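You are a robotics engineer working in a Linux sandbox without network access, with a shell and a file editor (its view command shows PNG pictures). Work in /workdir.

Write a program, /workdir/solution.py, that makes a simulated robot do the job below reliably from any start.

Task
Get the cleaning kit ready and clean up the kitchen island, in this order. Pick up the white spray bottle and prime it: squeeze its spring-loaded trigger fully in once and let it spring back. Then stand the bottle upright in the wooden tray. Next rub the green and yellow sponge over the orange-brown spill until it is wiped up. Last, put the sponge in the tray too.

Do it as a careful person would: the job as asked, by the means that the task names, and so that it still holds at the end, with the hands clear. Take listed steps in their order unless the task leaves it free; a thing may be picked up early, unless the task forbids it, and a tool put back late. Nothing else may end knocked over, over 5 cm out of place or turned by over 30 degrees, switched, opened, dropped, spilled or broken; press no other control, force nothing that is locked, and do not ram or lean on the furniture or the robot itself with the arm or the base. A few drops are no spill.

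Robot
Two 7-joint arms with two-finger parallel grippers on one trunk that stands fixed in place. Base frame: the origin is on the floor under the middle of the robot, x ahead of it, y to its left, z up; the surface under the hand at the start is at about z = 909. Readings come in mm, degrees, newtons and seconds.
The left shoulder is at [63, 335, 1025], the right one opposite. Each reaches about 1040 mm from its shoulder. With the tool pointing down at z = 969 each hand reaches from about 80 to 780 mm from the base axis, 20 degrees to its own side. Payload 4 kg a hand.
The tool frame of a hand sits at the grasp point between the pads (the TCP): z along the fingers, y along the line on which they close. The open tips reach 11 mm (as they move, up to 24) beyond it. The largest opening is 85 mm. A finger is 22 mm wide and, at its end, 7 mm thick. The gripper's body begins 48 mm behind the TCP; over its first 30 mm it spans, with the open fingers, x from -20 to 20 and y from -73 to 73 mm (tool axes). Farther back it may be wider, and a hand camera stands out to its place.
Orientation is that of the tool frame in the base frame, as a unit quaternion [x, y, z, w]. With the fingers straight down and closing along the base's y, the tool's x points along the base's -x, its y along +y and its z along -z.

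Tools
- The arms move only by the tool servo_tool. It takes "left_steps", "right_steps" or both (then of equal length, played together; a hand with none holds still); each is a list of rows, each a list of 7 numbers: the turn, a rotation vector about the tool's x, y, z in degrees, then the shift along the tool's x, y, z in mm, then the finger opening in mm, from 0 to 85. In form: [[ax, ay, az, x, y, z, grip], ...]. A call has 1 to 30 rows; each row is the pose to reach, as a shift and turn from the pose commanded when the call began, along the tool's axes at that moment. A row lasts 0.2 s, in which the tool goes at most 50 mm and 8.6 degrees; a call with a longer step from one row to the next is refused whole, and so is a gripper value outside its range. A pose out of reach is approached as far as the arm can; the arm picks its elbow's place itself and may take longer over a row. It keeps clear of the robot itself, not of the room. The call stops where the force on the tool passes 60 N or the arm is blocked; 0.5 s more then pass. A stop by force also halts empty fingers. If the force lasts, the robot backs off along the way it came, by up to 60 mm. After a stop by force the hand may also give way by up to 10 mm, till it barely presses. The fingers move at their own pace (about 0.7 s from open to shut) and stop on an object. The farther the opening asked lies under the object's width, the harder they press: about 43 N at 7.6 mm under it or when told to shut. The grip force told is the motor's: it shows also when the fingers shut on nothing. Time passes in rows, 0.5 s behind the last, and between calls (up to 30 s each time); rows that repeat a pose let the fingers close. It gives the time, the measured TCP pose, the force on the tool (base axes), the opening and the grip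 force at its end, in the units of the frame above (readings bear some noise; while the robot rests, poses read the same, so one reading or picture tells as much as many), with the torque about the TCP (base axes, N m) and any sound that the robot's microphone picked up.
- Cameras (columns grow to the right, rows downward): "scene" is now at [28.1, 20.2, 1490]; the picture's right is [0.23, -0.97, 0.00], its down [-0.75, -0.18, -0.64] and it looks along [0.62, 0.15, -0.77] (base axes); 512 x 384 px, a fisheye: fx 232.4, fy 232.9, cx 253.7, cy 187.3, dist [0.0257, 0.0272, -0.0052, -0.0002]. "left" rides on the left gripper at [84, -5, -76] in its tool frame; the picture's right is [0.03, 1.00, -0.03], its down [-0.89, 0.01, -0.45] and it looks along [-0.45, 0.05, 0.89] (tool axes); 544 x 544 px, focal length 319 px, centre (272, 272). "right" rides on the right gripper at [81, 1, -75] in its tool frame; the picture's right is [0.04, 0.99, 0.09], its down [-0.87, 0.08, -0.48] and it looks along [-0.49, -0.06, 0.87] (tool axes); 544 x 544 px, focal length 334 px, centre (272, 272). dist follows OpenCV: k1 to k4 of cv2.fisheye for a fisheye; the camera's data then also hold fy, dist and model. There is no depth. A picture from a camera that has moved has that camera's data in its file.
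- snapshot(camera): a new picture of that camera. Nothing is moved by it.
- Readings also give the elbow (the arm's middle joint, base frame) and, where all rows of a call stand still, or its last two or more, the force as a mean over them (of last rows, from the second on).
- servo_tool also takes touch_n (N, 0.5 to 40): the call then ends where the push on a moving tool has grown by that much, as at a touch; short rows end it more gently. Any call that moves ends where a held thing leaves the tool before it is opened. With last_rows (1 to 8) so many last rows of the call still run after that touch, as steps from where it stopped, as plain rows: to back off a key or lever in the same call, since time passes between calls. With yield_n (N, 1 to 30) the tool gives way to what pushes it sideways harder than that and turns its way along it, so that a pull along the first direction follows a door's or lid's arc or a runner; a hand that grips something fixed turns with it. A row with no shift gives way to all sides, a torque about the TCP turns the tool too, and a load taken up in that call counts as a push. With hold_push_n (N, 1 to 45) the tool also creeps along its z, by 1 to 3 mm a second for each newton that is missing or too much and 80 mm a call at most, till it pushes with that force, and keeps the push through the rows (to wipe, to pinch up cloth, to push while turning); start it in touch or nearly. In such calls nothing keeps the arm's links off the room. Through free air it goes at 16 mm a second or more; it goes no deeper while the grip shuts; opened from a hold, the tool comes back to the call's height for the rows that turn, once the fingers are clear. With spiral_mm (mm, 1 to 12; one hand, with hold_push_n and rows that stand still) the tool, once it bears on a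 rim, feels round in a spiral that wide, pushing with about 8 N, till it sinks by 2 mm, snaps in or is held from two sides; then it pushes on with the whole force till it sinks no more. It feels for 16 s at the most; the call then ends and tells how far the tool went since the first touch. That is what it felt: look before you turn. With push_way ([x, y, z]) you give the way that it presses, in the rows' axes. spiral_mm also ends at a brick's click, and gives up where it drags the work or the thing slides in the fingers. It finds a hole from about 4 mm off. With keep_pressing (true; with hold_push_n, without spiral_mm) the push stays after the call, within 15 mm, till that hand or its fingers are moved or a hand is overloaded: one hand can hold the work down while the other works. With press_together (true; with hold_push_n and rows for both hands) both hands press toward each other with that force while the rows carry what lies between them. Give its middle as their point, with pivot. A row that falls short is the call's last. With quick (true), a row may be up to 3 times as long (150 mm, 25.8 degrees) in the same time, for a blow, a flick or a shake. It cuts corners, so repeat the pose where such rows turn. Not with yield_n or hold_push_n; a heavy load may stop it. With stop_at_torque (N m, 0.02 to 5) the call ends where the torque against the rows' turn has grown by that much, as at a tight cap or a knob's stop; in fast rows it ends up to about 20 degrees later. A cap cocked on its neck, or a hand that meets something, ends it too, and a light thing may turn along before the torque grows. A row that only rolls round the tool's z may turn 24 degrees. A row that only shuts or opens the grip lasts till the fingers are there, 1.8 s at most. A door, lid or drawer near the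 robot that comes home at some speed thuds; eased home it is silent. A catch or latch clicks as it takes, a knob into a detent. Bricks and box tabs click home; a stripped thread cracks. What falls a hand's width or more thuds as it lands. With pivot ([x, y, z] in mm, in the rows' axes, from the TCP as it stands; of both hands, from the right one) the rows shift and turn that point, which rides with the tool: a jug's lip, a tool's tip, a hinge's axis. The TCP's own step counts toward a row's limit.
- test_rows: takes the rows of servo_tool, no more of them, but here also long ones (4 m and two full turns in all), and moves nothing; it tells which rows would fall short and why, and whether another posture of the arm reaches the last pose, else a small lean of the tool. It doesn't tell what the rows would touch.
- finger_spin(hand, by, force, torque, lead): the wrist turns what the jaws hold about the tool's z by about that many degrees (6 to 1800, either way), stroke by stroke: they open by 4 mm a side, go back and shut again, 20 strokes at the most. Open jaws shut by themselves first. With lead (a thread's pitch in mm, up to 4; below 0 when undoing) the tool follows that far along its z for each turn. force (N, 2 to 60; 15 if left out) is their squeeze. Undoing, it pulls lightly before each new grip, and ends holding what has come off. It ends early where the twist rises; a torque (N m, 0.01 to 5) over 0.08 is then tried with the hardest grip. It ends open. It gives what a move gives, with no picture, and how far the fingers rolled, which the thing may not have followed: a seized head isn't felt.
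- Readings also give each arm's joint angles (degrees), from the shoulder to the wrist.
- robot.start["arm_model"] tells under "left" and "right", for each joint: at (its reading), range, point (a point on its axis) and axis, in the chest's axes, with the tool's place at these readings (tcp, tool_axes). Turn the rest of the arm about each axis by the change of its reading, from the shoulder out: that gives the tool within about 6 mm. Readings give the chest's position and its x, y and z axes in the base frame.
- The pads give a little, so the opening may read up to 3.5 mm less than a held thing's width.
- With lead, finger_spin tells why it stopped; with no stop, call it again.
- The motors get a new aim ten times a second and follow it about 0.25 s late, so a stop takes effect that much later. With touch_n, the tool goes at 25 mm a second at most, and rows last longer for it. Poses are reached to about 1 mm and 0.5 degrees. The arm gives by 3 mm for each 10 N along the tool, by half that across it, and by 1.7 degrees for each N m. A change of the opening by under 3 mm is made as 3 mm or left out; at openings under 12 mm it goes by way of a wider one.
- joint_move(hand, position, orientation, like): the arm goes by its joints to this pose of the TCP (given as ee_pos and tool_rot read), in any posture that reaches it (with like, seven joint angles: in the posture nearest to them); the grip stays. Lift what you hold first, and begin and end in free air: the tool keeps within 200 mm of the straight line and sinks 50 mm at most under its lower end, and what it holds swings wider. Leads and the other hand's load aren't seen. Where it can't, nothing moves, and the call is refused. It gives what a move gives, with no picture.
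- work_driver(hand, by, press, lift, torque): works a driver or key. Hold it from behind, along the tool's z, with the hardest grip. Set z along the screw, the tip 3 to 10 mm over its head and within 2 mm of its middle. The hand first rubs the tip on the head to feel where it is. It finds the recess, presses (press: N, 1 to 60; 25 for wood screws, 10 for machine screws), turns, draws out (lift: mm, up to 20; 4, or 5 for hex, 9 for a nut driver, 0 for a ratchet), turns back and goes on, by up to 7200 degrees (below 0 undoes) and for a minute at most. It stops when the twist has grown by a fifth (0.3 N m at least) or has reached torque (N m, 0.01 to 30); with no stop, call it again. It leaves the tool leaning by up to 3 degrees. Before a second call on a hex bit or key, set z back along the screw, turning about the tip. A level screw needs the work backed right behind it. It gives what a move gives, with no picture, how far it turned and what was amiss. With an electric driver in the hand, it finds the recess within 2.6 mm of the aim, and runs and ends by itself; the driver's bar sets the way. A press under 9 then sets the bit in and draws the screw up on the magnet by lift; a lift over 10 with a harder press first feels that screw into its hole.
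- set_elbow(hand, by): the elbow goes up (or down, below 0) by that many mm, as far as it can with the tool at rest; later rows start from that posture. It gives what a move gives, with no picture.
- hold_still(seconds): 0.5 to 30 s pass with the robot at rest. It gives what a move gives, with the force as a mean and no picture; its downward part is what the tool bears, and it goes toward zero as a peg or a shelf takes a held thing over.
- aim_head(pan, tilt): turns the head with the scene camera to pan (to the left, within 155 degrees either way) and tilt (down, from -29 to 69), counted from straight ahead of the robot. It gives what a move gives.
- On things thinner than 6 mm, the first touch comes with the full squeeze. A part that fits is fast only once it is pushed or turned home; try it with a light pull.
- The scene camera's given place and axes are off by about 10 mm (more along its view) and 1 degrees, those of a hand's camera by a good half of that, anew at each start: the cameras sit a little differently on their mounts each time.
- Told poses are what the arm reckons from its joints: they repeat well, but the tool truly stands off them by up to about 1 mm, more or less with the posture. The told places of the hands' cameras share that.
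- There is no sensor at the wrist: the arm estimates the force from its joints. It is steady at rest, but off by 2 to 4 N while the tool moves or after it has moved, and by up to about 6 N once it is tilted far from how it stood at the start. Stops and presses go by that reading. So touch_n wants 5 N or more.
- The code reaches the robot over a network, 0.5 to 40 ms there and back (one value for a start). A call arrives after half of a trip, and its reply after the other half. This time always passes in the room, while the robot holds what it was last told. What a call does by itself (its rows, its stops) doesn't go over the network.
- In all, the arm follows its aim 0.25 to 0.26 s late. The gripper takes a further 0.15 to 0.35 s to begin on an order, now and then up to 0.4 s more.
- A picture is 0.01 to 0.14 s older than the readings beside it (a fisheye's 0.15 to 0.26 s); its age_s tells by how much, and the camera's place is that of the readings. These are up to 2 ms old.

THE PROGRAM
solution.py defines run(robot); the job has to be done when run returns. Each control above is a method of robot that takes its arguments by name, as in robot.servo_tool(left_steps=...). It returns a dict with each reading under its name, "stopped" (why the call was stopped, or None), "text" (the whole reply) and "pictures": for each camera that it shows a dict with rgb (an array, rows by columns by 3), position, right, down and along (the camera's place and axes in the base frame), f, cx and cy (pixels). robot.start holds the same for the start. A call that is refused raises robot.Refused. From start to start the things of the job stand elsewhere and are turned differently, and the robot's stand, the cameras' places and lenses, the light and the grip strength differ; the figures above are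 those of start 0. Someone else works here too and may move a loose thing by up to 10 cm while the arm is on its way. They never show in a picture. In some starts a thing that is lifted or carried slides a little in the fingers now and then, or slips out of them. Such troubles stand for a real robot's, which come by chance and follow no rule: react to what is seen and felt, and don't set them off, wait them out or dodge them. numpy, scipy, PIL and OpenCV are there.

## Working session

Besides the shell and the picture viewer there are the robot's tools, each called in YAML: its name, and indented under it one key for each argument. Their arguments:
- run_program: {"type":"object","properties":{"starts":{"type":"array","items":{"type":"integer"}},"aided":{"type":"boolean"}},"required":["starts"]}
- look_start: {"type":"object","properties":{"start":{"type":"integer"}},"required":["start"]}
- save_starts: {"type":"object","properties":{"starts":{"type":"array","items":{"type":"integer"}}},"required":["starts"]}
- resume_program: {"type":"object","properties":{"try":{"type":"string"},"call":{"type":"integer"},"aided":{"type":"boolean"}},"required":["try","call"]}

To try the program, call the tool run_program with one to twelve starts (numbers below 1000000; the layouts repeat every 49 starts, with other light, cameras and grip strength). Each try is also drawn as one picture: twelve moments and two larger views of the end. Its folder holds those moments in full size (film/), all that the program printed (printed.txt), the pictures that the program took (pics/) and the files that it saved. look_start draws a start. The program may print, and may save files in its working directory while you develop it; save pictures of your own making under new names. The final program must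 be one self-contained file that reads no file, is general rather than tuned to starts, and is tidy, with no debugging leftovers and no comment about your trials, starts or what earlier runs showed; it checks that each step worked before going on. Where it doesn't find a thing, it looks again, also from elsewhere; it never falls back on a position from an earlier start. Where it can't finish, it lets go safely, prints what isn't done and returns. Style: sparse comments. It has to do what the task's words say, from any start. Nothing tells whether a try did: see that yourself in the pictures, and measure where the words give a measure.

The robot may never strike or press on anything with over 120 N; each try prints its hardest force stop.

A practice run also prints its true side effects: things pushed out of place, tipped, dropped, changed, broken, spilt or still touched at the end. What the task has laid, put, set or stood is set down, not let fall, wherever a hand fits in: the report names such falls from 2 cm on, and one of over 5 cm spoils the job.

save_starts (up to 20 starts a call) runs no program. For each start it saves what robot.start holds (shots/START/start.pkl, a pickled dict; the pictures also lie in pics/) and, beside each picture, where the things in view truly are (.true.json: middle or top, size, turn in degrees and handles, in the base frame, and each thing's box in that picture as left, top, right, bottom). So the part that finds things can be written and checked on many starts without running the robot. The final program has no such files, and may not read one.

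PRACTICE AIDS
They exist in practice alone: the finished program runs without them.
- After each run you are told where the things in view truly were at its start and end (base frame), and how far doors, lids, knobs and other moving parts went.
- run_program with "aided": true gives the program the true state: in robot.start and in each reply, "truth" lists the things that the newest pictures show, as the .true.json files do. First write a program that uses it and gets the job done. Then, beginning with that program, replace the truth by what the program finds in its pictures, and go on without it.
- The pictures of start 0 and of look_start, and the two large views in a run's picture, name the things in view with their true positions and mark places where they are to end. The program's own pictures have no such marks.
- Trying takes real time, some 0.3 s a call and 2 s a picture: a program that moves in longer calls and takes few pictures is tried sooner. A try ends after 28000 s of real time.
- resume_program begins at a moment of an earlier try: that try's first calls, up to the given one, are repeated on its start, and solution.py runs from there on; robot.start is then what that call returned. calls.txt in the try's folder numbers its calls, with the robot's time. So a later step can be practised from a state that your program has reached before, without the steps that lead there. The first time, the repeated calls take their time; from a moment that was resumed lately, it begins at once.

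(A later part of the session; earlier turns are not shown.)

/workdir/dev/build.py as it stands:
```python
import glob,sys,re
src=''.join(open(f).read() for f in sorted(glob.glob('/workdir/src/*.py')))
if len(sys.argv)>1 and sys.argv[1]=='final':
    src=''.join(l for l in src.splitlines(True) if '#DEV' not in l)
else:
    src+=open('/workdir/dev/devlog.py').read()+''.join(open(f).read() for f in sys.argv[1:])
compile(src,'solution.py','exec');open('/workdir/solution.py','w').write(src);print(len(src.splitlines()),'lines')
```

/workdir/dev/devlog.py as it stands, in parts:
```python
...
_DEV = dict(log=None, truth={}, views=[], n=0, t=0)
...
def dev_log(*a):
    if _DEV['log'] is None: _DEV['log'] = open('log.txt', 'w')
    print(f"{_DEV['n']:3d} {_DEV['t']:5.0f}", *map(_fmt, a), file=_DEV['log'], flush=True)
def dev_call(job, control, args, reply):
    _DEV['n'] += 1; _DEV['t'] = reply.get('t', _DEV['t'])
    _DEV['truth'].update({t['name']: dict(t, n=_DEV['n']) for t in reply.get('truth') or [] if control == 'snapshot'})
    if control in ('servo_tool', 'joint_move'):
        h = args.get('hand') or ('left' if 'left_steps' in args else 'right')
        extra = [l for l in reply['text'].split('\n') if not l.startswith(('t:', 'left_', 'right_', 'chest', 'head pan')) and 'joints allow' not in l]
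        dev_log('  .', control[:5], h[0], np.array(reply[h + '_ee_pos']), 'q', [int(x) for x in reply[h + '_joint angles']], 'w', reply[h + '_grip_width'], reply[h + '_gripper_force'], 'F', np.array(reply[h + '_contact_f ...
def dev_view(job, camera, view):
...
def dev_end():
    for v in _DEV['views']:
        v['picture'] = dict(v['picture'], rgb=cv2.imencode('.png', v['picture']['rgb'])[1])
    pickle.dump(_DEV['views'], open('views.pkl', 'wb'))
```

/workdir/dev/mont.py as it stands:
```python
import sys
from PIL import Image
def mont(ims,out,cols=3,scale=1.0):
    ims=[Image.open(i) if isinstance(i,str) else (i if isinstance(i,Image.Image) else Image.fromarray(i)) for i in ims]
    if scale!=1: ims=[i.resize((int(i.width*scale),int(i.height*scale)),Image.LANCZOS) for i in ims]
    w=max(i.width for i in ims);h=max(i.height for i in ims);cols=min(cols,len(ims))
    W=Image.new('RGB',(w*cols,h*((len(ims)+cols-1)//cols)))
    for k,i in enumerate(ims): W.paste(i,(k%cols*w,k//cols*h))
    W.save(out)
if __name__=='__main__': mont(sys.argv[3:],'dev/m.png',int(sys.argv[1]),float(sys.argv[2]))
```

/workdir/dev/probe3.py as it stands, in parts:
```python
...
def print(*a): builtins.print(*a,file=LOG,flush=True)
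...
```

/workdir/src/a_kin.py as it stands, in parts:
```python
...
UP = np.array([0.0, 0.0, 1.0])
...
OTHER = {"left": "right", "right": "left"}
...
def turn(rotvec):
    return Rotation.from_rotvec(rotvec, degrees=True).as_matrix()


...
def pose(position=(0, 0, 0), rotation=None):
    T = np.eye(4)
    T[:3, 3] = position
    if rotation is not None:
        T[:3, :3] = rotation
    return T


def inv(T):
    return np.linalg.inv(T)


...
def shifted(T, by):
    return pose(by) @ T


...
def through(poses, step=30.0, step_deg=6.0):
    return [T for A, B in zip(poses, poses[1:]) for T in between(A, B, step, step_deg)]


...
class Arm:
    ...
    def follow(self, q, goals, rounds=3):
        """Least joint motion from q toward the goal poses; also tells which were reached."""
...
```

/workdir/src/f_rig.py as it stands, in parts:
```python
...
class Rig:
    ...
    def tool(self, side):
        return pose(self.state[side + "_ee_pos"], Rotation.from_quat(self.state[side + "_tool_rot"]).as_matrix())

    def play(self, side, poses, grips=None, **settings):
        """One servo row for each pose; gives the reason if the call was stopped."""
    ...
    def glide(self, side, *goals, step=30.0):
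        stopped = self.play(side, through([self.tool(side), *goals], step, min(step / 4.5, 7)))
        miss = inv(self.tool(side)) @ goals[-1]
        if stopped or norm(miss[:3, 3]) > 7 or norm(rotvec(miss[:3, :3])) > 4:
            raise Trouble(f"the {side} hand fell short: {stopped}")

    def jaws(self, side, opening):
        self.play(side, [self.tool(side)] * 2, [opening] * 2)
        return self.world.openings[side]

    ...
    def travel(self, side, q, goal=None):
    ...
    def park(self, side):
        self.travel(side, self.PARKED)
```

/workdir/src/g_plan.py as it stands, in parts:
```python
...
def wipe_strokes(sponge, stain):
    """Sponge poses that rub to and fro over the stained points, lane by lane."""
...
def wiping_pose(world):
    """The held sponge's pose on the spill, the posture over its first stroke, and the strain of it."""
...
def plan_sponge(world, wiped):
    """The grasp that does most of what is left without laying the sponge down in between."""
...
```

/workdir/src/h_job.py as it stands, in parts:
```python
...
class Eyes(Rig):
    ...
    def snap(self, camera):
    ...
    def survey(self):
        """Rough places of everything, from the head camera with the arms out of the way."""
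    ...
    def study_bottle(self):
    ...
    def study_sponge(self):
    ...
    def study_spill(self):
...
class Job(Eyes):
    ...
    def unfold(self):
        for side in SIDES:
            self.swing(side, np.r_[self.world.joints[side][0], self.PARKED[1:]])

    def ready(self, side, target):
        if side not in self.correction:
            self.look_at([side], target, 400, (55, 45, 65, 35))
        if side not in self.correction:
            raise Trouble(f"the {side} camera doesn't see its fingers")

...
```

View /workdir/runs/007_start0/film.png

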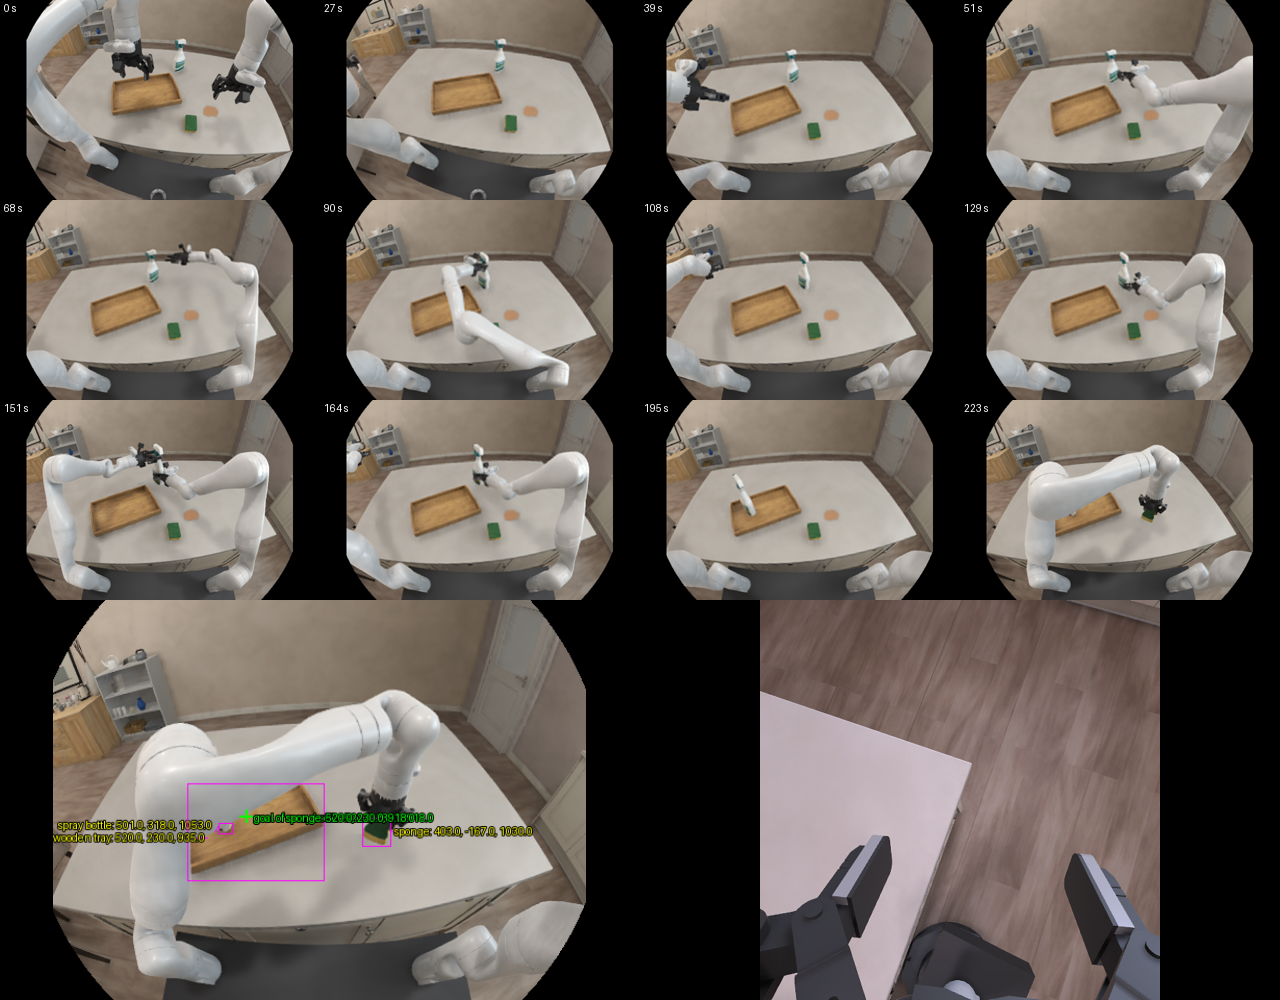

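```bash
cd /workdir && cut -c1-200 runs/007_start7/log.txt | grep -v "joint [lr]"; echo; cut -c1-200 runs/007_start14/log.txt | grep -v "joint [lr]"; python3 -c "
import pickle
s=pickle.load(open('shots/0/start.pkl','rb'))
print(s['arm_model']['left']['range'], s['arm_model']['right']['range'])
print(s['text'])
print(s.keys())
"; tail -5 runs/007_start0/calls.txt; cat runs/007_start0/printed.txt
```

```text
  7    30 spot [808.3 -30.8 909.2] 0.57
  7    30 spot [1245.7 153.6 937.7] 0.45
  7    30 survey B [808.3 -30.8 165.2] e [-10.7 2.2] S [589.1 -43.8 48.0] e [-8.9 4.2] T [749.9 495.2 132.8] e [-1.1 6.2] [413.4 267.6] spill [625.5 -312.2] level 909.00
  9    36   . servo l [514.8 445.0 1265.9] q [-18, -3, -5, 80, 2, 65, 0] w 24.80 0.10 F [-0.5 0.9 -1.2]  
 11    38   . servo l [514.8 445.0 1265.9] q [-18, -3, -5, 80, 2, 65, 0] w 60.00 0.00 F [-0.5 0.8 -1.2]  
 13    39   . servo l [514.8 445.0 1265.9] q [-18, -3, -5, 80, 2, 65, 0] w 84.90 0.10 F [-0.4 0.8 -1.2]  
 14    39 calibrated left [-3.8 2.6 -4.1] [0.1 -0.4 0.5] 0.87
 15    39 tray B [808.3 -30.8 165.2] e [-10.7 2.2] S [589.1 -43.8 48.0] e [-8.9 4.2] T [752.4 485.8 133.8] e [1.4 -3.2] [418.0 269.0] spill [625.5 -312.2] level 909.00
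 17    45 bottle study [817.6 -34.8 912.6] 167.89 0.01 fit 0.71 err [1.0 -2.3 -1.6 -0.1 0.0 0.0]
 22    60   . servo r [622.6 -117.1 1259.6] q [19, 4, 0, 87, -4, 32, 9] w 24.80 0.00 F [-0.4 2.6 3.0]  
 24    62   . servo r [622.6 -117.1 1259.6] q [19, 4, 0, 87, -4, 32, 9] w 60.70 0.00 F [-0.4 2.5 2.9]  
 26    63   . servo r [622.6 -117.1 1259.6] q [19, 4, 0, 87, -4, 32, 9] w 85.10 0.10 F [-0.4 2.5 2.9]  
 27    63 calibrated right [-0.3 -5.3 1.6] [0.4 -0.4 0.2] 0.93
 28    63 plan left [10.0 -0.0 80.0] [-1.0 0.0 -0.2] [39.4 29.6 1.3 102.3 -46.8 -35.7 33.4] True
 33    78   . servo l [698.6 -9.1 1105.8] q [40, 29, 2, 102, -46, -35, 32] w 84.90 0.00 F [-0.2 2.7 -2.3]  
 34    78 bottle approach [815.5 -34.1 913.9] 167.99 0.03 fit 0.72 err [-1.0 -1.6 -0.3 -0.0 0.0 0.0]
 35    80   . servo l [740.3 -17.5 1010.8] q [36, 42, 0, 99, -36, -42, 22] w 84.90 0.00 F [-0.9 3.2 -3.5]  
 36    80 bottle approach [814.7 -34.0 915.0] 168.04 0.03 fit 0.68 err [-1.8 -1.5 0.8 0.0 0.0 0.0]
 37    81   . servo l [804.3 -32.2 994.9] q [34, 49, 1, 85, -36, -35, 24] w 84.90 0.20 F [-1.1 2.3 -2.4]  
 38    84   . servo l [804.2 -31.6 994.7] q [34, 50, 1, 86, -36, -36, 24] w 56.40 33.50 F [-1.2 1.8 -3.5]  
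 39    87   . servo l [775.8 7.3 1073.0] q [7, 39, -21, 94, 4, -26, 10] w 56.40 33.80 F [0.0 0.4 -11.8]  
 42    96 bottle pinch [787.0 3.2 991.3] 151.07 0.23 fit 0.89 err [0.5 0.4 -0.9 0.1 0.2 0.0]
 43    98   . servo r [773.9 -52.4 1200.3] q [0, 42, -1, 73, 77, -63, -61] w 85.10 0.10 F [-2.5 4.6 2.5]  
 44    98 bottle pinch [785.0 -0.1 991.4] 148.62 1.17 fit 0.89 err [-0.4 -1.1 -0.8 -2.4 1.2 0.0]
 45   100   . servo r [796.3 -9.6 1199.7] q [4, 43, -1, 69, 75, -55, -62] w 85.10 0.10 F [-1.0 5.5 5.8]  
 48   102   . servo r [796.4 -9.5 1199.6] q [4, 43, -1, 69, 75, -55, -62] w 66.50 0.00 F [-0.9 5.0 5.7]  
 49   104   . servo r [790.5 -6.0 1200.8] q [4, 42, -1, 70, 75, -54, -62] w 53.10 33.50 F [-1.9 3.1 3.7]  !! heard: click 
 52   106   . servo r [797.5 -9.6 1200.6] q [4, 43, -1, 70, 75, -54, -61] w 85.10 0.00 F [0.2 6.0 2.2]  
 54   108   . servo r [733.9 -111.6 1217.8] q [-5, 34, 0, 83, 78, -66, -59] w 85.10 0.00 F [1.2 6.1 3.8]  
 57   123   . servo l [830.1 417.2 1073.4] q [3, 36, 5, 96, -28, -31, 19] w 56.40 33.90 F [-1.3 0.6 -11.4]  
 59   127   . servo l [828.6 417.8 1004.7] q [1, 43, 3, 99, -24, -39, 13] w 56.40 33.60 F [0.3 1.9 -6.7] {'touch_n': 7} !! stopped in row 20 (left hand): the force on the tool changed by as much as wa
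 59   127 set down [-0.3 0.4 1.5]
 60   129   . servo l [828.8 417.7 1003.9] q [2, 43, 3, 99, -24, -39, 14] w 84.90 0.00 F [-0.1 0.7 -1.4]  
 61   132   . servo l [722.2 385.8 1091.9] q [8, 24, 5, 115, -32, -38, 20] w 84.90 0.10 F [0.1 1.9 -5.4]  
 62   133   . servo l [722.1 385.5 1091.9] q [8, 24, 5, 115, -32, -38, 20] w 84.90 0.10 F [0.2 2.0 -5.1]  
 64   135 bottle study [840.2 422.7 922.0] -163.11 0.02 fit 0.66 err [0.6 -1.5 -1.2 -0.1 0.0 0.0]
 66   140 spill [637.7 -315.2 912.7] [82.5 103.5 0.0] [2959]
 68   143 sponge B [840.2 422.7 -163.1] e [-1.8 -2.3] S [596.6 -49.3 46.8] e [-1.4 -1.3] T [752.4 485.8 133.8] e [1.4 -3.2] [418.0 269.0] spill [637.7 -315.2] level 912.67
 70   149 sponge approach [-0.7 -1.0 0.0]
 71   151   . servo l [591.4 -54.3 981.6] q [61, 57, 23, 42, 24, 87, -97] w 84.90 0.00 F [-1.6 -0.6 -0.5]  
 72   151 sponge approach [-0.1 -0.5 0.0]
 73   152   . servo l [590.5 -55.5 943.8] q [62, 59, 23, 45, 24, 83, -100] w 84.90 0.00 F [0.0 0.6 0.6]  
 74   154   . servo l [590.3 -56.1 946.1] q [62, 59, 23, 45, 24, 83, -100] w 47.60 6.10 F [-0.4 0.2 1.5]  
 76   155   . servo l [590.8 -55.1 1024.7] q [61, 56, 23, 36, 24, 92, -93] w 47.60 4.60 F [0.4 0.0 -1.3]  
 80   163   . servo l [562.1 -335.1 948.6] q [57, 51, 5, 60, 8, 25, -17] w 47.60 5.20 F [-1.5 0.9 1.3]  
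 81   166   . servo l [651.4 -248.0 940.4] q [41, 50, -5, 64, 8, 19, -4] w 48.30 7.50 F [-6.2 -2.5 8.7] {'hold_push_n': 10} 
 82   168   . servo l [539.2 -209.0 987.6] q [51, 34, 1, 86, 9, 16, -13] w 47.60 4.60 F [-0.2 0.3 -1.3]  

  6    27 spot [967.4 28.6 907.8] 0.71
  6    27 survey B [967.4 28.6 97.5] e [-26.6 11.6] S [482.6 -84.1 50.2] e [-6.4 11.9] T [809.8 550.0 84.6] e [-17.2 8.0] [442.4 259.6] spill [659.2 -352.7] level 909.00
  8    33   . servo l [580.6 485.7 1269.1] q [-13, 7, 0, 68, 5, 68, -5] w 25.30 0.00 F [0.8 1.6 0.2]  
 10    35   . servo l [580.6 485.6 1269.1] q [-13, 7, 0, 68, 5, 68, -5] w 60.10 0.00 F [0.8 1.6 0.2]  
 12    36   . servo l [580.6 485.6 1269.1] q [-13, 7, 0, 68, 5, 68, -5] w 85.10 0.10 F [0.7 1.6 0.2]  
 13    36 calibrated left [-5.6 3.9 8.2] [0.1 -0.2 0.1] 0.96
 14    36 tray B [967.4 28.6 97.5] e [-26.6 11.6] S [482.6 -84.1 50.2] e [-6.4 11.9] T [827.2 545.8 85.5] e [0.2 3.8] [444.0 264.8] spill [659.2 -352.7] level 909.00
 16    42 bottle study [994.8 19.2 910.3] 99.91 0.04 fit 0.90 err [1.2 -0.4 0.1 -1.1 0.0 0.0]
 21    57   . servo r [795.1 -57.9 1260.6] q [20, 31, 0, 49, 3, 43, 0] w 24.90 0.00 F [1.1 -1.8 1.6]  
 23    59   . servo r [795.1 -57.9 1260.2] q [20, 31, 0, 49, 3, 43, 0] w 59.60 0.00 F [0.9 -1.8 2.1]  
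 25    60   . servo r [795.1 -57.9 1260.2] q [20, 31, 0, 49, 3, 43, 0] w 85.10 0.20 F [1.0 -1.8 2.2]  
 26    60 calibrated right [-0.1 -3.6 3.9] [0.3 -0.0 0.2] 1.00
 27    60 plan left [1.4 7.9 189.0] [-0.2 -1.0 -0.1] [33.4 48.4 2.7 73.2 -54.6 -39.6 42.5] False
 32    78   . servo l [861.5 18.9 1118.4] q [34, 48, 4, 73, -54, -39, 41] w 56.10 0.10 F [1.8 0.1 -1.3]  
 33    78 bottle approach [993.0 19.6 911.2] 100.28 0.11 fit 0.88 err [-0.6 -0.2 1.0 -0.7 0.1 0.0]
 34    79   . servo l [930.7 19.0 1100.7] q [31, 57, 5, 56, -60, -32, 49] w 56.10 0.10 F [0.3 -0.6 -0.4]  
 35    79 bottle approach [992.7 18.9 911.2] 100.91 0.13 fit 0.87 err [-0.9 -0.9 1.0 -0.1 0.1 0.0]
 36    81   . servo l [983.8 18.1 1096.0] q [28, 66, 3, 36, -77, -28, 70] w 56.10 0.10 F [1.7 -1.2 -1.5]  
 37    81 bottle approach [992.8 18.7 910.9] 100.59 0.13 fit 0.82 err [-0.8 -1.1 0.7 -0.4 0.1 0.0]
 38    82   . servo l [984.9 18.7 1100.3] q [28, 66, 3, 36, -76, -28, 69] w 56.10 0.00 F [1.1 -0.4 -2.7]  
 39    83   . servo l [985.4 18.5 1100.7] q [27, 66, 3, 36, -76, -27, 69] w 30.40 35.10 F [0.4 0.7 -1.5]  
 40    88   . servo l [680.5 7.0 1179.9] q [53, 39, 1, 79, -86, -71, 61] w 30.40 34.80 F [1.7 -0.4 -7.6]  
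 42    93   . servo l [683.0 7.0 1102.9] q [53, 45, 2, 84, -81, -72, 49] w 30.40 34.40 F [2.3 -1.4 -4.4] {'touch_n': 7} !! stopped in row 21 (left hand): the force on the tool changed by as much as wa
 42    93 set down [1.7 -0.3 2.8]
 43    95   . servo l [682.9 7.0 1102.9] q [53, 45, 2, 84, -81, -72, 49] w 55.70 0.00 F [1.9 0.2 -0.5]  
 44    98   . servo l [575.1 -32.0 1169.6] q [63, 37, 0, 85, -89, -83, 57] w 55.70 0.00 F [2.0 -0.7 -1.8]  
 45    99   . servo l [575.3 -31.5 1169.4] q [63, 37, 0, 85, -89, -83, 57] w 85.10 0.10 F [2.0 -1.0 -0.7]  
 47   101 bottle study [725.5 20.1 911.2] 119.43 0.02 fit 0.90 err [0.8 0.9 -0.0 -0.6 0.0 0.0]
 47   101 plan left [10.0 -0.0 80.0] [-1.0 0.0 -0.2] [-4.9 31.8 3.5 98.4 85.8 -65.8 -52.0] True
 50   114   . servo l [666.0 125.9 1104.3] q [-5, 31, 3, 98, 85, -65, -51] w 85.10 0.10 F [-0.3 -1.7 -0.5]  
 51   114 bottle approach [725.3 20.7 911.6] 119.68 0.02 fit 0.78 err [0.5 1.5 0.4 -0.3 0.0 0.0]
 52   116   . servo l [685.4 88.0 1007.9] q [-2, 42, 0, 99, 76, -62, -37] w 85.10 0.00 F [0.0 -0.7 0.1]  
 53   116 bottle approach [724.1 20.6 913.0] 119.19 0.03 fit 0.69 err [-0.6 1.4 1.8 -0.8 0.0 0.0]
 54   118   . servo l [719.9 29.1 992.9] q [3, 47, -1, 91, 74, -57, -40] w 85.10 0.00 F [-0.8 -0.7 -0.6]  
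 55   120   . servo l [719.3 29.6 993.1] q [3, 47, -1, 91, 73, -56, -39] w 56.30 34.60 F [-0.2 -0.1 -0.4]  
 56   123   . servo l [783.2 97.9 1070.5] q [-2, 46, 1, 75, 87, -60, -61] w 56.10 34.40 F [-0.4 -1.1 -9.4]  
 59   130 bottle pinch [790.2 87.2 982.7] 120.30 0.79 fit 0.90 err [1.6 -0.4 0.5 -0.7 -0.2 0.0]
 60   132   . servo r [751.2 49.2 1192.7] q [25, 32, -2, 93, 4, -35, -1] w 85.10 0.00 F [0.2 -2.4 2.1]  
 61   132 bottle pinch [786.1 85.4 983.3] 118.89 1.70 fit 0.89 err [-0.7 -1.3 1.1 -2.1 0.7 0.0]
 62   134   . servo r [792.8 73.8 1191.7] q [28, 37, 0, 82, 0, -28, 0] w 85.10 0.10 F [-0.2 -3.0 1.8]  
 65   136   . servo r [792.3 73.6 1192.4] q [28, 37, 0, 82, 0, -28, 0] w 66.40 0.00 F [-0.4 -3.0 1.5]  
 66   138   . servo r [788.8 78.9 1191.8] q [29, 37, 0, 82, -1, -28, 1] w 52.80 33.30 F [-1.8 -1.4 2.6]  !! heard: click 
 69   140   . servo r [793.8 73.2 1193.1] q [28, 37, 0, 82, 0, -28, 0] w 85.10 0.00 F [0.5 -2.6 2.5]  
 71   142   . servo r [687.8 15.8 1211.3] q [28, 22, -1, 105, 0, -36, 1] w 85.10 0.10 F [0.7 -1.8 1.7]  
 74   157   . servo l [837.6 614.6 1077.7] q [-11, 42, 20, 85, 34, -29, -40] w 56.10 34.10 F [0.5 0.1 -10.2]  
 75   158   . servo l [840.8 632.0 1079.4] q [-12, 42, 20, 83, 33, -26, -40] w 56.10 34.60 F [1.1 0.4 -8.3]  
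 77   162   . servo l [840.9 633.9 1008.3] q [-9, 50, 25, 86, 23, -35, -35] w 56.10 33.90 F [2.4 0.9 -3.3] {'touch_n': 7} !! stopped in row 21 (left hand): the force on the tool changed by as much as 
 77   162 set down [0.5 1.4 1.3]
 78   165   . servo l [841.0 633.8 1007.1] q [-9, 50, 25, 86, 23, -35, -34] w 85.10 0.00 F [0.7 0.3 0.6]  
 79   167   . servo l [733.4 600.8 1095.8] q [-6, 30, 27, 106, 28, -35, -32] w 85.10 0.00 F [1.9 0.0 -0.8]  
 80   168   . servo l [733.5 601.0 1096.0] q [-6, 30, 27, 106, 28, -35, -32] w 85.10 0.00 F [1.9 -0.2 -0.2]  
 82   171 bottle study [850.4 638.4 919.6] -163.20 0.01 fit 0.79 err [-1.2 -0.9 -0.6 -1.2 0.0 0.0]
 85   182 spill [673.8 -375.3 910.7] [82.5 105.0 0.0] [2955]
 87   184 sponge B [850.4 638.4 -163.2] e [-3.6 -1.6] S [491.1 -95.8 49.0] e [2.1 0.2] T [827.2 545.8 85.5] e [0.2 3.8] [444.0 264.8] spill [673.8 -375.3] level 910.66
 89   188 sponge approach [-0.8 -1.1 0.0]
 90   190   . servo r [490.4 -95.7 981.0] q [27, 27, -1, 82, 0, 70, 19] w 85.10 0.00 F [2.0 0.6 1.2]  
 91   190 sponge approach [-2.0 -1.7 0.0]
 92   191   . servo r [491.5 -95.3 941.8] q [27, 29, -1, 86, 1, 63, 19] w 85.10 0.00 F [0.7 -1.2 0.6]  
 93   192   . servo r [491.7 -94.9 944.1] q [27, 29, -1, 86, 1, 64, 19] w 48.00 6.20 F [1.1 -1.3 2.4]  
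 95   193   . servo r [491.3 -95.7 1021.9] q [27, 26, -2, 77, 1, 76, 19] w 47.50 4.90 F [1.1 1.0 -0.2]  
 98   197   . servo r [657.0 -445.2 948.0] q [-10, 45, 1, 56, 0, 78, 11] w 48.00 5.10 F [1.3 0.1 0.9]  
 99   200   . servo r [657.2 -308.4 938.1] q [2, 43, 0, 60, 0, 74, -1] w 48.40 7.50 F [0.7 -5.1 9.3] {'hold_push_n': 10} 
100   202   . servo r [613.8 -371.9 1067.5] q [-4, 35, 0, 53, -1, 92, 5] w 48.00 5.20 F [-0.5 0.7 -1.6]  
[[-175.0, 175.0], [-126.0, 126.0], [-175.0, 175.0], [2.0, 145.0], [-175.0, 175.0], [-117.0, 117.0], [-175.0, 175.0]] [[-175.0, 175.0], [-126.0, 126.0], [-175.0, 175.0], [2.0, 145.0], [-175.0, 175.0], [-117.0, 117.0], [-175.0, 175.0]]
t: 0.0
left_ee_pos: [330.1, 180.5, 1225.3]
left_tool_rot: [0.0, 1.0, 0.0, 0.0]
left_contact_force: [0.0, 0.0, 0.0]
left_ft_torque: [0.0, 0.0, 0.0]
left_grip_width: 85.2
left_gripper_force: 0.1
left_joint angles: [30.2, 0.9, 1.6, 72.6, 0.0, 106.5, 151.3]
left_elbow: [69.1, 331.1, 1446.0]
right_ee_pos: [332.6, -174.6, 1191.2]
right_tool_rot: [-0.001, 1.0, 0.001, 0.0]
right_contact_force: [0.0, 0.0, 0.0]
right_ft_torque: [0.0, 0.0, 0.0]
right_grip_width: 85.2
right_gripper_force: 0.0
right_joint angles: [30.0, 0.6, 0.7, 79.3, -0.1, 100.1, 150.7]
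right_elbow: [66.0, -333.0, 1446.0]
chest position: [0.0, -0.0, 1024.8]
chest axes: [[1.0, -0.0001, 0.0], [0.0001, 1.0, 0.0], [0.0, 0.0, 1.0]]
head pan, tilt: [13.5, 50.2]
dict_keys(['stopped', 'text', 't', 'left_ee_pos', 'left_tool_rot', 'left_contact_force', 'left_ft_torque', 'left_grip_width', 'left_gripper_force', 'left_joint angles', 'left_elbow', 'right_ee_pos', 'right_tool_rot', 'right_contact_force', 'right_ft_torque', 'right_grip_width', 'right_gripper_force', 'right_joint angles', 'right_elbow', 'chest position', 'chest axes', 'head pan, tilt', 'pictures', 'arm_model'])
98 213.8 s snapshot
99 216.5 s joint_move
100 217.8 s servo_tool
101 220.7 s servo_tool
102 222.6 s servo_tool
Traceback (most recent call last):
  File "solution.py", line 1508, in run
    try: Job(robot).work()
         ~~~~~~~~~~~~~~~^^
  File "solution.py", line 1502, in work
    self.wipe()
    ~~~~~~~~~^^
  File "solution.py", line 1478, in wipe
    self.glide(side, shifted(self.tool(side), 40 * UP), backed(on_spill @ world.grasp, 130) @ pose((-60, 0, 0)))
    ~~~~~~~~~~^^^^^^^^^^^^^^^^^^^^^^^^^^^^^^^^^^^^^^^^^^^^^^^^^^^^^^^^^^^^^^^^^^^^^^^^^^^^^^^^^^^^^^^^^^^^^^^^^^
  File "solution.py", line 803, in glide
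    raise Trouble(f"the {side} hand fell short: {stopped}")
<run_path>.Trouble: the left hand fell short: None
```

```bash
cd /workdir && P=runs/007_start0/pics; python3 dev/mont.py 4 0.7 $P/081_left.png $P/083_left.png $P/085_left.png $P/089_left.png $P/092_left.png $P/099_right.png $P/112_left.png $P/114_left.png $P/117_left.png $P/119_left.png $P/122_left.png $P/124_left.png
```

```text
(no output)
```

View /workdir/dev/m.png

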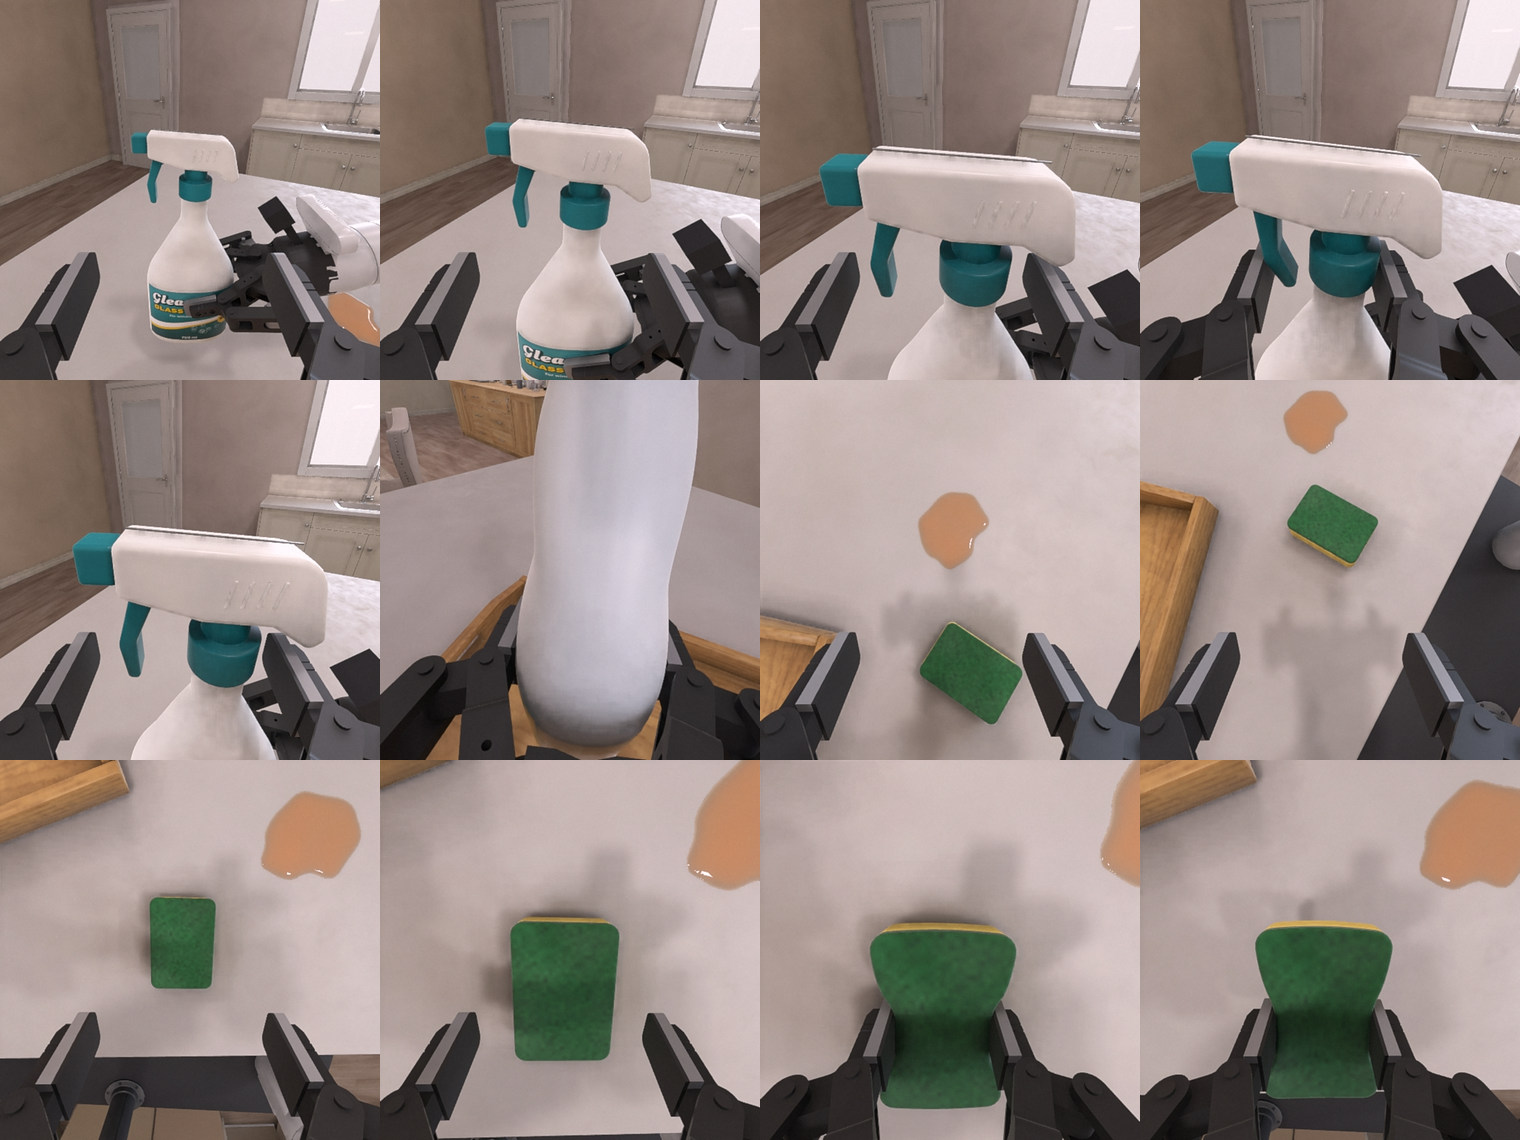

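```bash
cd /workdir && python3 - <<'E'
import re
s=open('dev/devlog.py').read()
s=s.replace("""        dev_log('  .', control[:5]""","""        if control == 'servo_tool' and h + '_q' in _DEV:
            q, T0 = _DEV[h + '_q'], _DEV[h + '_T']
            goals = [T0 @ pose(r[3:6], turn(r[:3])) for r in args[h + '_steps']]
            for g in through([T0] + goals, 35, 7): q = job.world.arms[h].follow(q, g, 2)[0]
            if not reply['stopped'] and abs(q[0] - job.world.joints[h]).max() > 8: extra.append('PRED ' + str([int(x) for x in q[0]]))
        if control == 'joint_move' and abs(np.array(args['like']) - job.world.joints[h]).max() > 12: extra.append('LIKE ' + str([int(x) for x in args['like']]))
        _DEV[h + '_q'], _DEV[h + '_T'] = job.world.joints[h], job.tool(h)
        dev_log('  .', control[:5]""")
open('dev/devlog.py','w').write(s)
E
cat > dev/exp_wipe.py <<'E'

def run(robot):
    job = Job(robot); world = job.world
    k = int(abs(robot.start['left_ee_pos'][0] * 10)) % 6
    grip, push = [(46, 5), (38, 8), (30, 12), (38, 4), (30, 8), (20, 15)][k]
    dev_log('params', grip, push)
    try:
        job.unfold(); job.survey()
        job.study_bottle()
        job.study_spill(); job.study_sponge()
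        side, grasp, begin = plan_sponge(world, False)
        job.ready(side, world.sponge[:3, 3])
        job.park(OTHER[side])
        job.travel(side, begin, world.sponge @ grasp.approach[0])
        job.glide(side, *[world.sponge @ s for s in grasp.approach[1:] + [grasp.T]], step=20)
        job.jaws(side, grip)
        world.holder, world.held, world.grasp = side, "sponge", inv(world.sponge) @ job.tool(side)
        job.glide(side, shifted(job.tool(side), 80 * UP))
        job.snap(side)
        on_spill, begin, _ = wiping_pose(world)
        tools = [T @ world.grasp for T in wipe_strokes(on_spill, world.spill)]
        dev_log('strokes', len(tools))
        job.travel(side, begin, shifted(tools[0], 70 * UP))
        for part in (tools[:2], tools[1:3], tools[:3], tools[3:], tools, tools):
            job.glide(side, shifted(part[0], 50 * UP), shifted(part[0], 3 * UP))
            job.play(side, [part[0]] * 5 + through(part, 20), hold_push_n=push, push_way=(-part[0][2, :3]).tolist())
            dev_log('sunk', job.tool(side)[2, 3] - part[0][2, 3])
            job.snap('scene')
            job.play(side, through([job.tool(side), shifted(job.tool(side), 40 * UP), shifted(on_spill @ world.grasp @ pose((-85, 0, 0)), 90 * UP)]))
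            job.snap(side)
        dev_log('done')
    finally: dev_end()
E
python3 dev/build.py dev/exp_wipe.py
python3 - <<'E'
import pickle
for s in range(0,20):
    d=pickle.load(open(f'/workdir/shots/{s}/start.pkl','rb')); print(s,int(abs(d['left_ee_pos'][0]*10))%6,end=' | ')
E
```

```text
1585 lines
0 1 | 1 1 | 2 5 | 3 4 | 4 0 | 5 2 | 6 2 | 7 5 | 8 4 | 9 5 | 10 4 | 11 3 | 12 2 | 13 1 | 14 5 | 15 2 | 16 1 | 17 3 | 18 3 | 19 3 | 
```

run_program:
  starts: [1,2,3,4,6,11]
  aided: true

```text
start 1: the program ran to its end; ended at 135 s after 68 calls; force stops 0; side effects: sponge is still touched; picture: runs/008_start1/film.png
truly, at the start (base frame, mm): spray bottle middle [766.0, -5.0, 1050.0], turned 65.0 degrees; sponge middle [496.0, -294.0, 931.0]
truly, at the end (base frame, mm): spray bottle middle [766.0, -5.0, 1050.0], turned 65.0 degrees; spray bottle trigger middle [750.0, -38.0, 1140.0], turned to -0.0 degrees (shut 0.0, open 20.0); serving tray top [680.0, 382.0, 923.0], turned -82.0 degrees; sponge middle [615.0, -369.0, 965.0]; far island unit drawer middle [606.0, -577.0, 792.0], slid to 0.0 (shut 0.0, open 475.0); middle island unit drawer middle [623.0, -22.0, 792.0], slid to 0.0 (shut 0.0, open 475.0)
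truly, parts that move: near island unit drawer slides from 0 (shut) to 475 (open) mm: 0 at the start, 0 to 0 on the way, 0 at the end; middle island unit drawer slides from 0 (shut) to 475 (open) mm: 0 at the start, 0 to 0 on the way, 0 at the end; spray bottle trigger turns from 0 (shut) to 20 (open) degrees: -0 at the start, -0 to -0 on the way, -0 at the end; far island unit drawer slides from 0 (shut) to 475 (open) mm: 0 at the start, 0 to 0 on the way, 0 at the end

start 2: the program ran to its end; ended at 148 s after 68 calls; force stops 0; side effects: sponge is still touched; picture: runs/008_start2/film.png
truly, at the start (base frame, mm): spray bottle middle [648.0, -101.0, 1036.0], turned -28.0 degrees; spray bottle trigger middle [615.0, -83.0, 1126.0], turned to -0.0 degrees (shut 0.0, open 20.0); sponge middle [430.0, -49.0, 917.0]
truly, at the end (base frame, mm): spray bottle middle [648.0, -101.0, 1036.0], turned -28.0 degrees; spray bottle trigger middle [615.0, -83.0, 1126.0], turned to -0.0 degrees (shut 0.0, open 20.0); serving tray top [837.0, 491.0, 910.0], turned 0.0 degrees; sponge middle [607.0, -165.0, 984.0]; middle island unit drawer middle [614.0, 36.0, 778.0], slid to 0.0 (shut 0.0, open 475.0); far island unit drawer middle [619.0, -519.0, 778.0], slid to 0.0 (shut 0.0, open 475.0)
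truly, parts that move: spray bottle trigger turns from 0 (shut) to 20 (open) degrees: -0 at the start, -0 to -0 on the way, -0 at the end; middle island unit drawer slides from 0 (shut) to 475 (open) mm: 0 at the start, 0 to 0 on the way, 0 at the end; far island unit drawer slides from 0 (shut) to 475 (open) mm: 0 at the start, 0 to 0 on the way, 0 at the end

start 3: the program ran to its end; ended at 144 s after 68 calls; force stops 0; side effects: sponge is still touched; picture: runs/008_start3/film.png
truly, at the start (base frame, mm): spray bottle middle [813.0, -17.0, 1039.0], turned -89.0 degrees; spray bottle trigger middle [813.0, 19.0, 1129.0], turned to -0.0 degrees (shut 0.0, open 20.0); serving tray top [500.0, 264.0, 913.0], turned -124.0 degrees; sponge middle [716.0, -152.0, 920.0]; wooden tray middle [500.0, 264.0, 929.0], turned -124.0 degrees
truly, at the end (base frame, mm): spray bottle middle [813.0, -17.0, 1039.0], turned -89.0 degrees; serving tray top [500.0, 264.0, 913.0], turned -124.0 degrees; sponge middle [428.0, -349.0, 983.0]
truly, parts that move: spray bottle trigger turns from 0 (shut) to 20 (open) degrees: -0 at the start, -0 to -0 on the way, -0 at the end

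start 4: the program ran to its end; ended at 143 s after 68 calls; force stops 0; side effects: sponge is still touched; picture: runs/008_start4/film.png
truly, at the start (base frame, mm): spray bottle middle [733.0, 1.0, 1039.0], turned 160.0 degrees; sponge middle [484.0, 52.0, 920.0]
truly, at the end (base frame, mm): spray bottle middle [733.0, 1.0, 1039.0], turned 160.0 degrees; sponge middle [579.0, -169.0, 955.0]; middle island unit drawer middle [608.0, 58.0, 782.0], slid to 0.0 (shut 0.0, open 475.0); far island unit drawer middle [610.0, -497.0, 782.0], slid to 0.0 (shut 0.0, open 475.0)
truly, parts that move: far island unit drawer slides from 0 (shut) to 475 (open) mm: 0 at the start, 0 to 0 on the way, 0 at the end; middle island unit drawer slides from 0 (shut) to 475 (open) mm: 0 at the start, 0 to 0 on the way, 0 at the end; spray bottle trigger turns from 0 (shut) to 20 (open) degrees: -0 at the start, -0 to -0 on the way, -0 at the end

start 6: the program ran to its end; ended at 152 s after 69 calls; force stops 0; side effects: sponge is still touched; picture: runs/008_start6/film.png
truly, at the start (base frame, mm): spray bottle middle [728.0, -35.0, 1042.0], turned 36.0 degrees; spray bottle trigger middle [699.0, -56.0, 1132.0], turned to -0.0 degrees (shut 0.0, open 20.0); serving tray top [643.0, 562.0, 916.0], turned 122.0 degrees; sponge middle [495.0, -55.0, 924.0]
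truly, at the end (base frame, mm): spray bottle middle [728.0, -35.0, 1042.0], turned 36.0 degrees; spray bottle trigger middle [699.0, -56.0, 1132.0], turned to -0.0 degrees (shut 0.0, open 20.0); serving tray top [643.0, 562.0, 916.0], turned 122.0 degrees; sponge middle [683.0, -230.0, 949.0]; far island unit drawer middle [737.0, -453.0, 785.0], slid to 0.0 (shut 0.0, open 475.0); middle island unit drawer middle [673.0, 99.0, 785.0], slid to 0.0 (shut 0.0, open 475.0)
truly, parts that move: spray bottle trigger turns from 0 (shut) to 20 (open) degrees: -0 at the start, -0 to -0 on the way, -0 at the end; near island unit drawer slides from 0 (shut) to 475 (open) mm: 0 at the start, 0 to 0 on the way, 0 at the end; middle island unit drawer slides from 0 (shut) to 475 (open) mm: 0 at the start, 0 to 0 on the way, 0 at the end; far island unit drawer slides from 0 (shut) to 475 (open) mm: 0 at the start, 0 to 0 on the way, 0 at the end

start 11: the program ran to its end; ended at 143 s after 70 calls; force stops 0; side effects: sponge is still touched; picture: runs/008_start11/film.png
truly, at the start (base frame, mm): spray bottle middle [845.0, 41.0, 1042.0], turned -102.0 degrees; serving tray top [591.0, 544.0, 915.0], turned -145.0 degrees; sponge middle [724.0, 110.0, 923.0]; wooden tray middle [591.0, 544.0, 930.0], turned -145.0 degrees
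truly, at the end (base frame, mm): spray bottle middle [845.0, 41.0, 1042.0], turned -102.0 degrees; sponge middle [624.0, -172.0, 960.0]; middle island unit drawer middle [644.0, 57.0, 784.0], slid to 0.0 (shut 0.0, open 475.0); far island unit drawer middle [658.0, -498.0, 784.0], slid to 0.0 (shut 0.0, open 475.0)
truly, parts that move: far island unit drawer slides from 0 (shut) to 475 (open) mm: 0 at the start, 0 to 0 on the way, 0 at the end; middle island unit drawer slides from 0 (shut) to 475 (open) mm: 0 at the start, 0 to 0 on the way, 0 at the end; spray bottle trigger turns from 0 (shut) to 20 (open) degrees: -0 at the start, -0 to -0 on the way, -0 at the end
```

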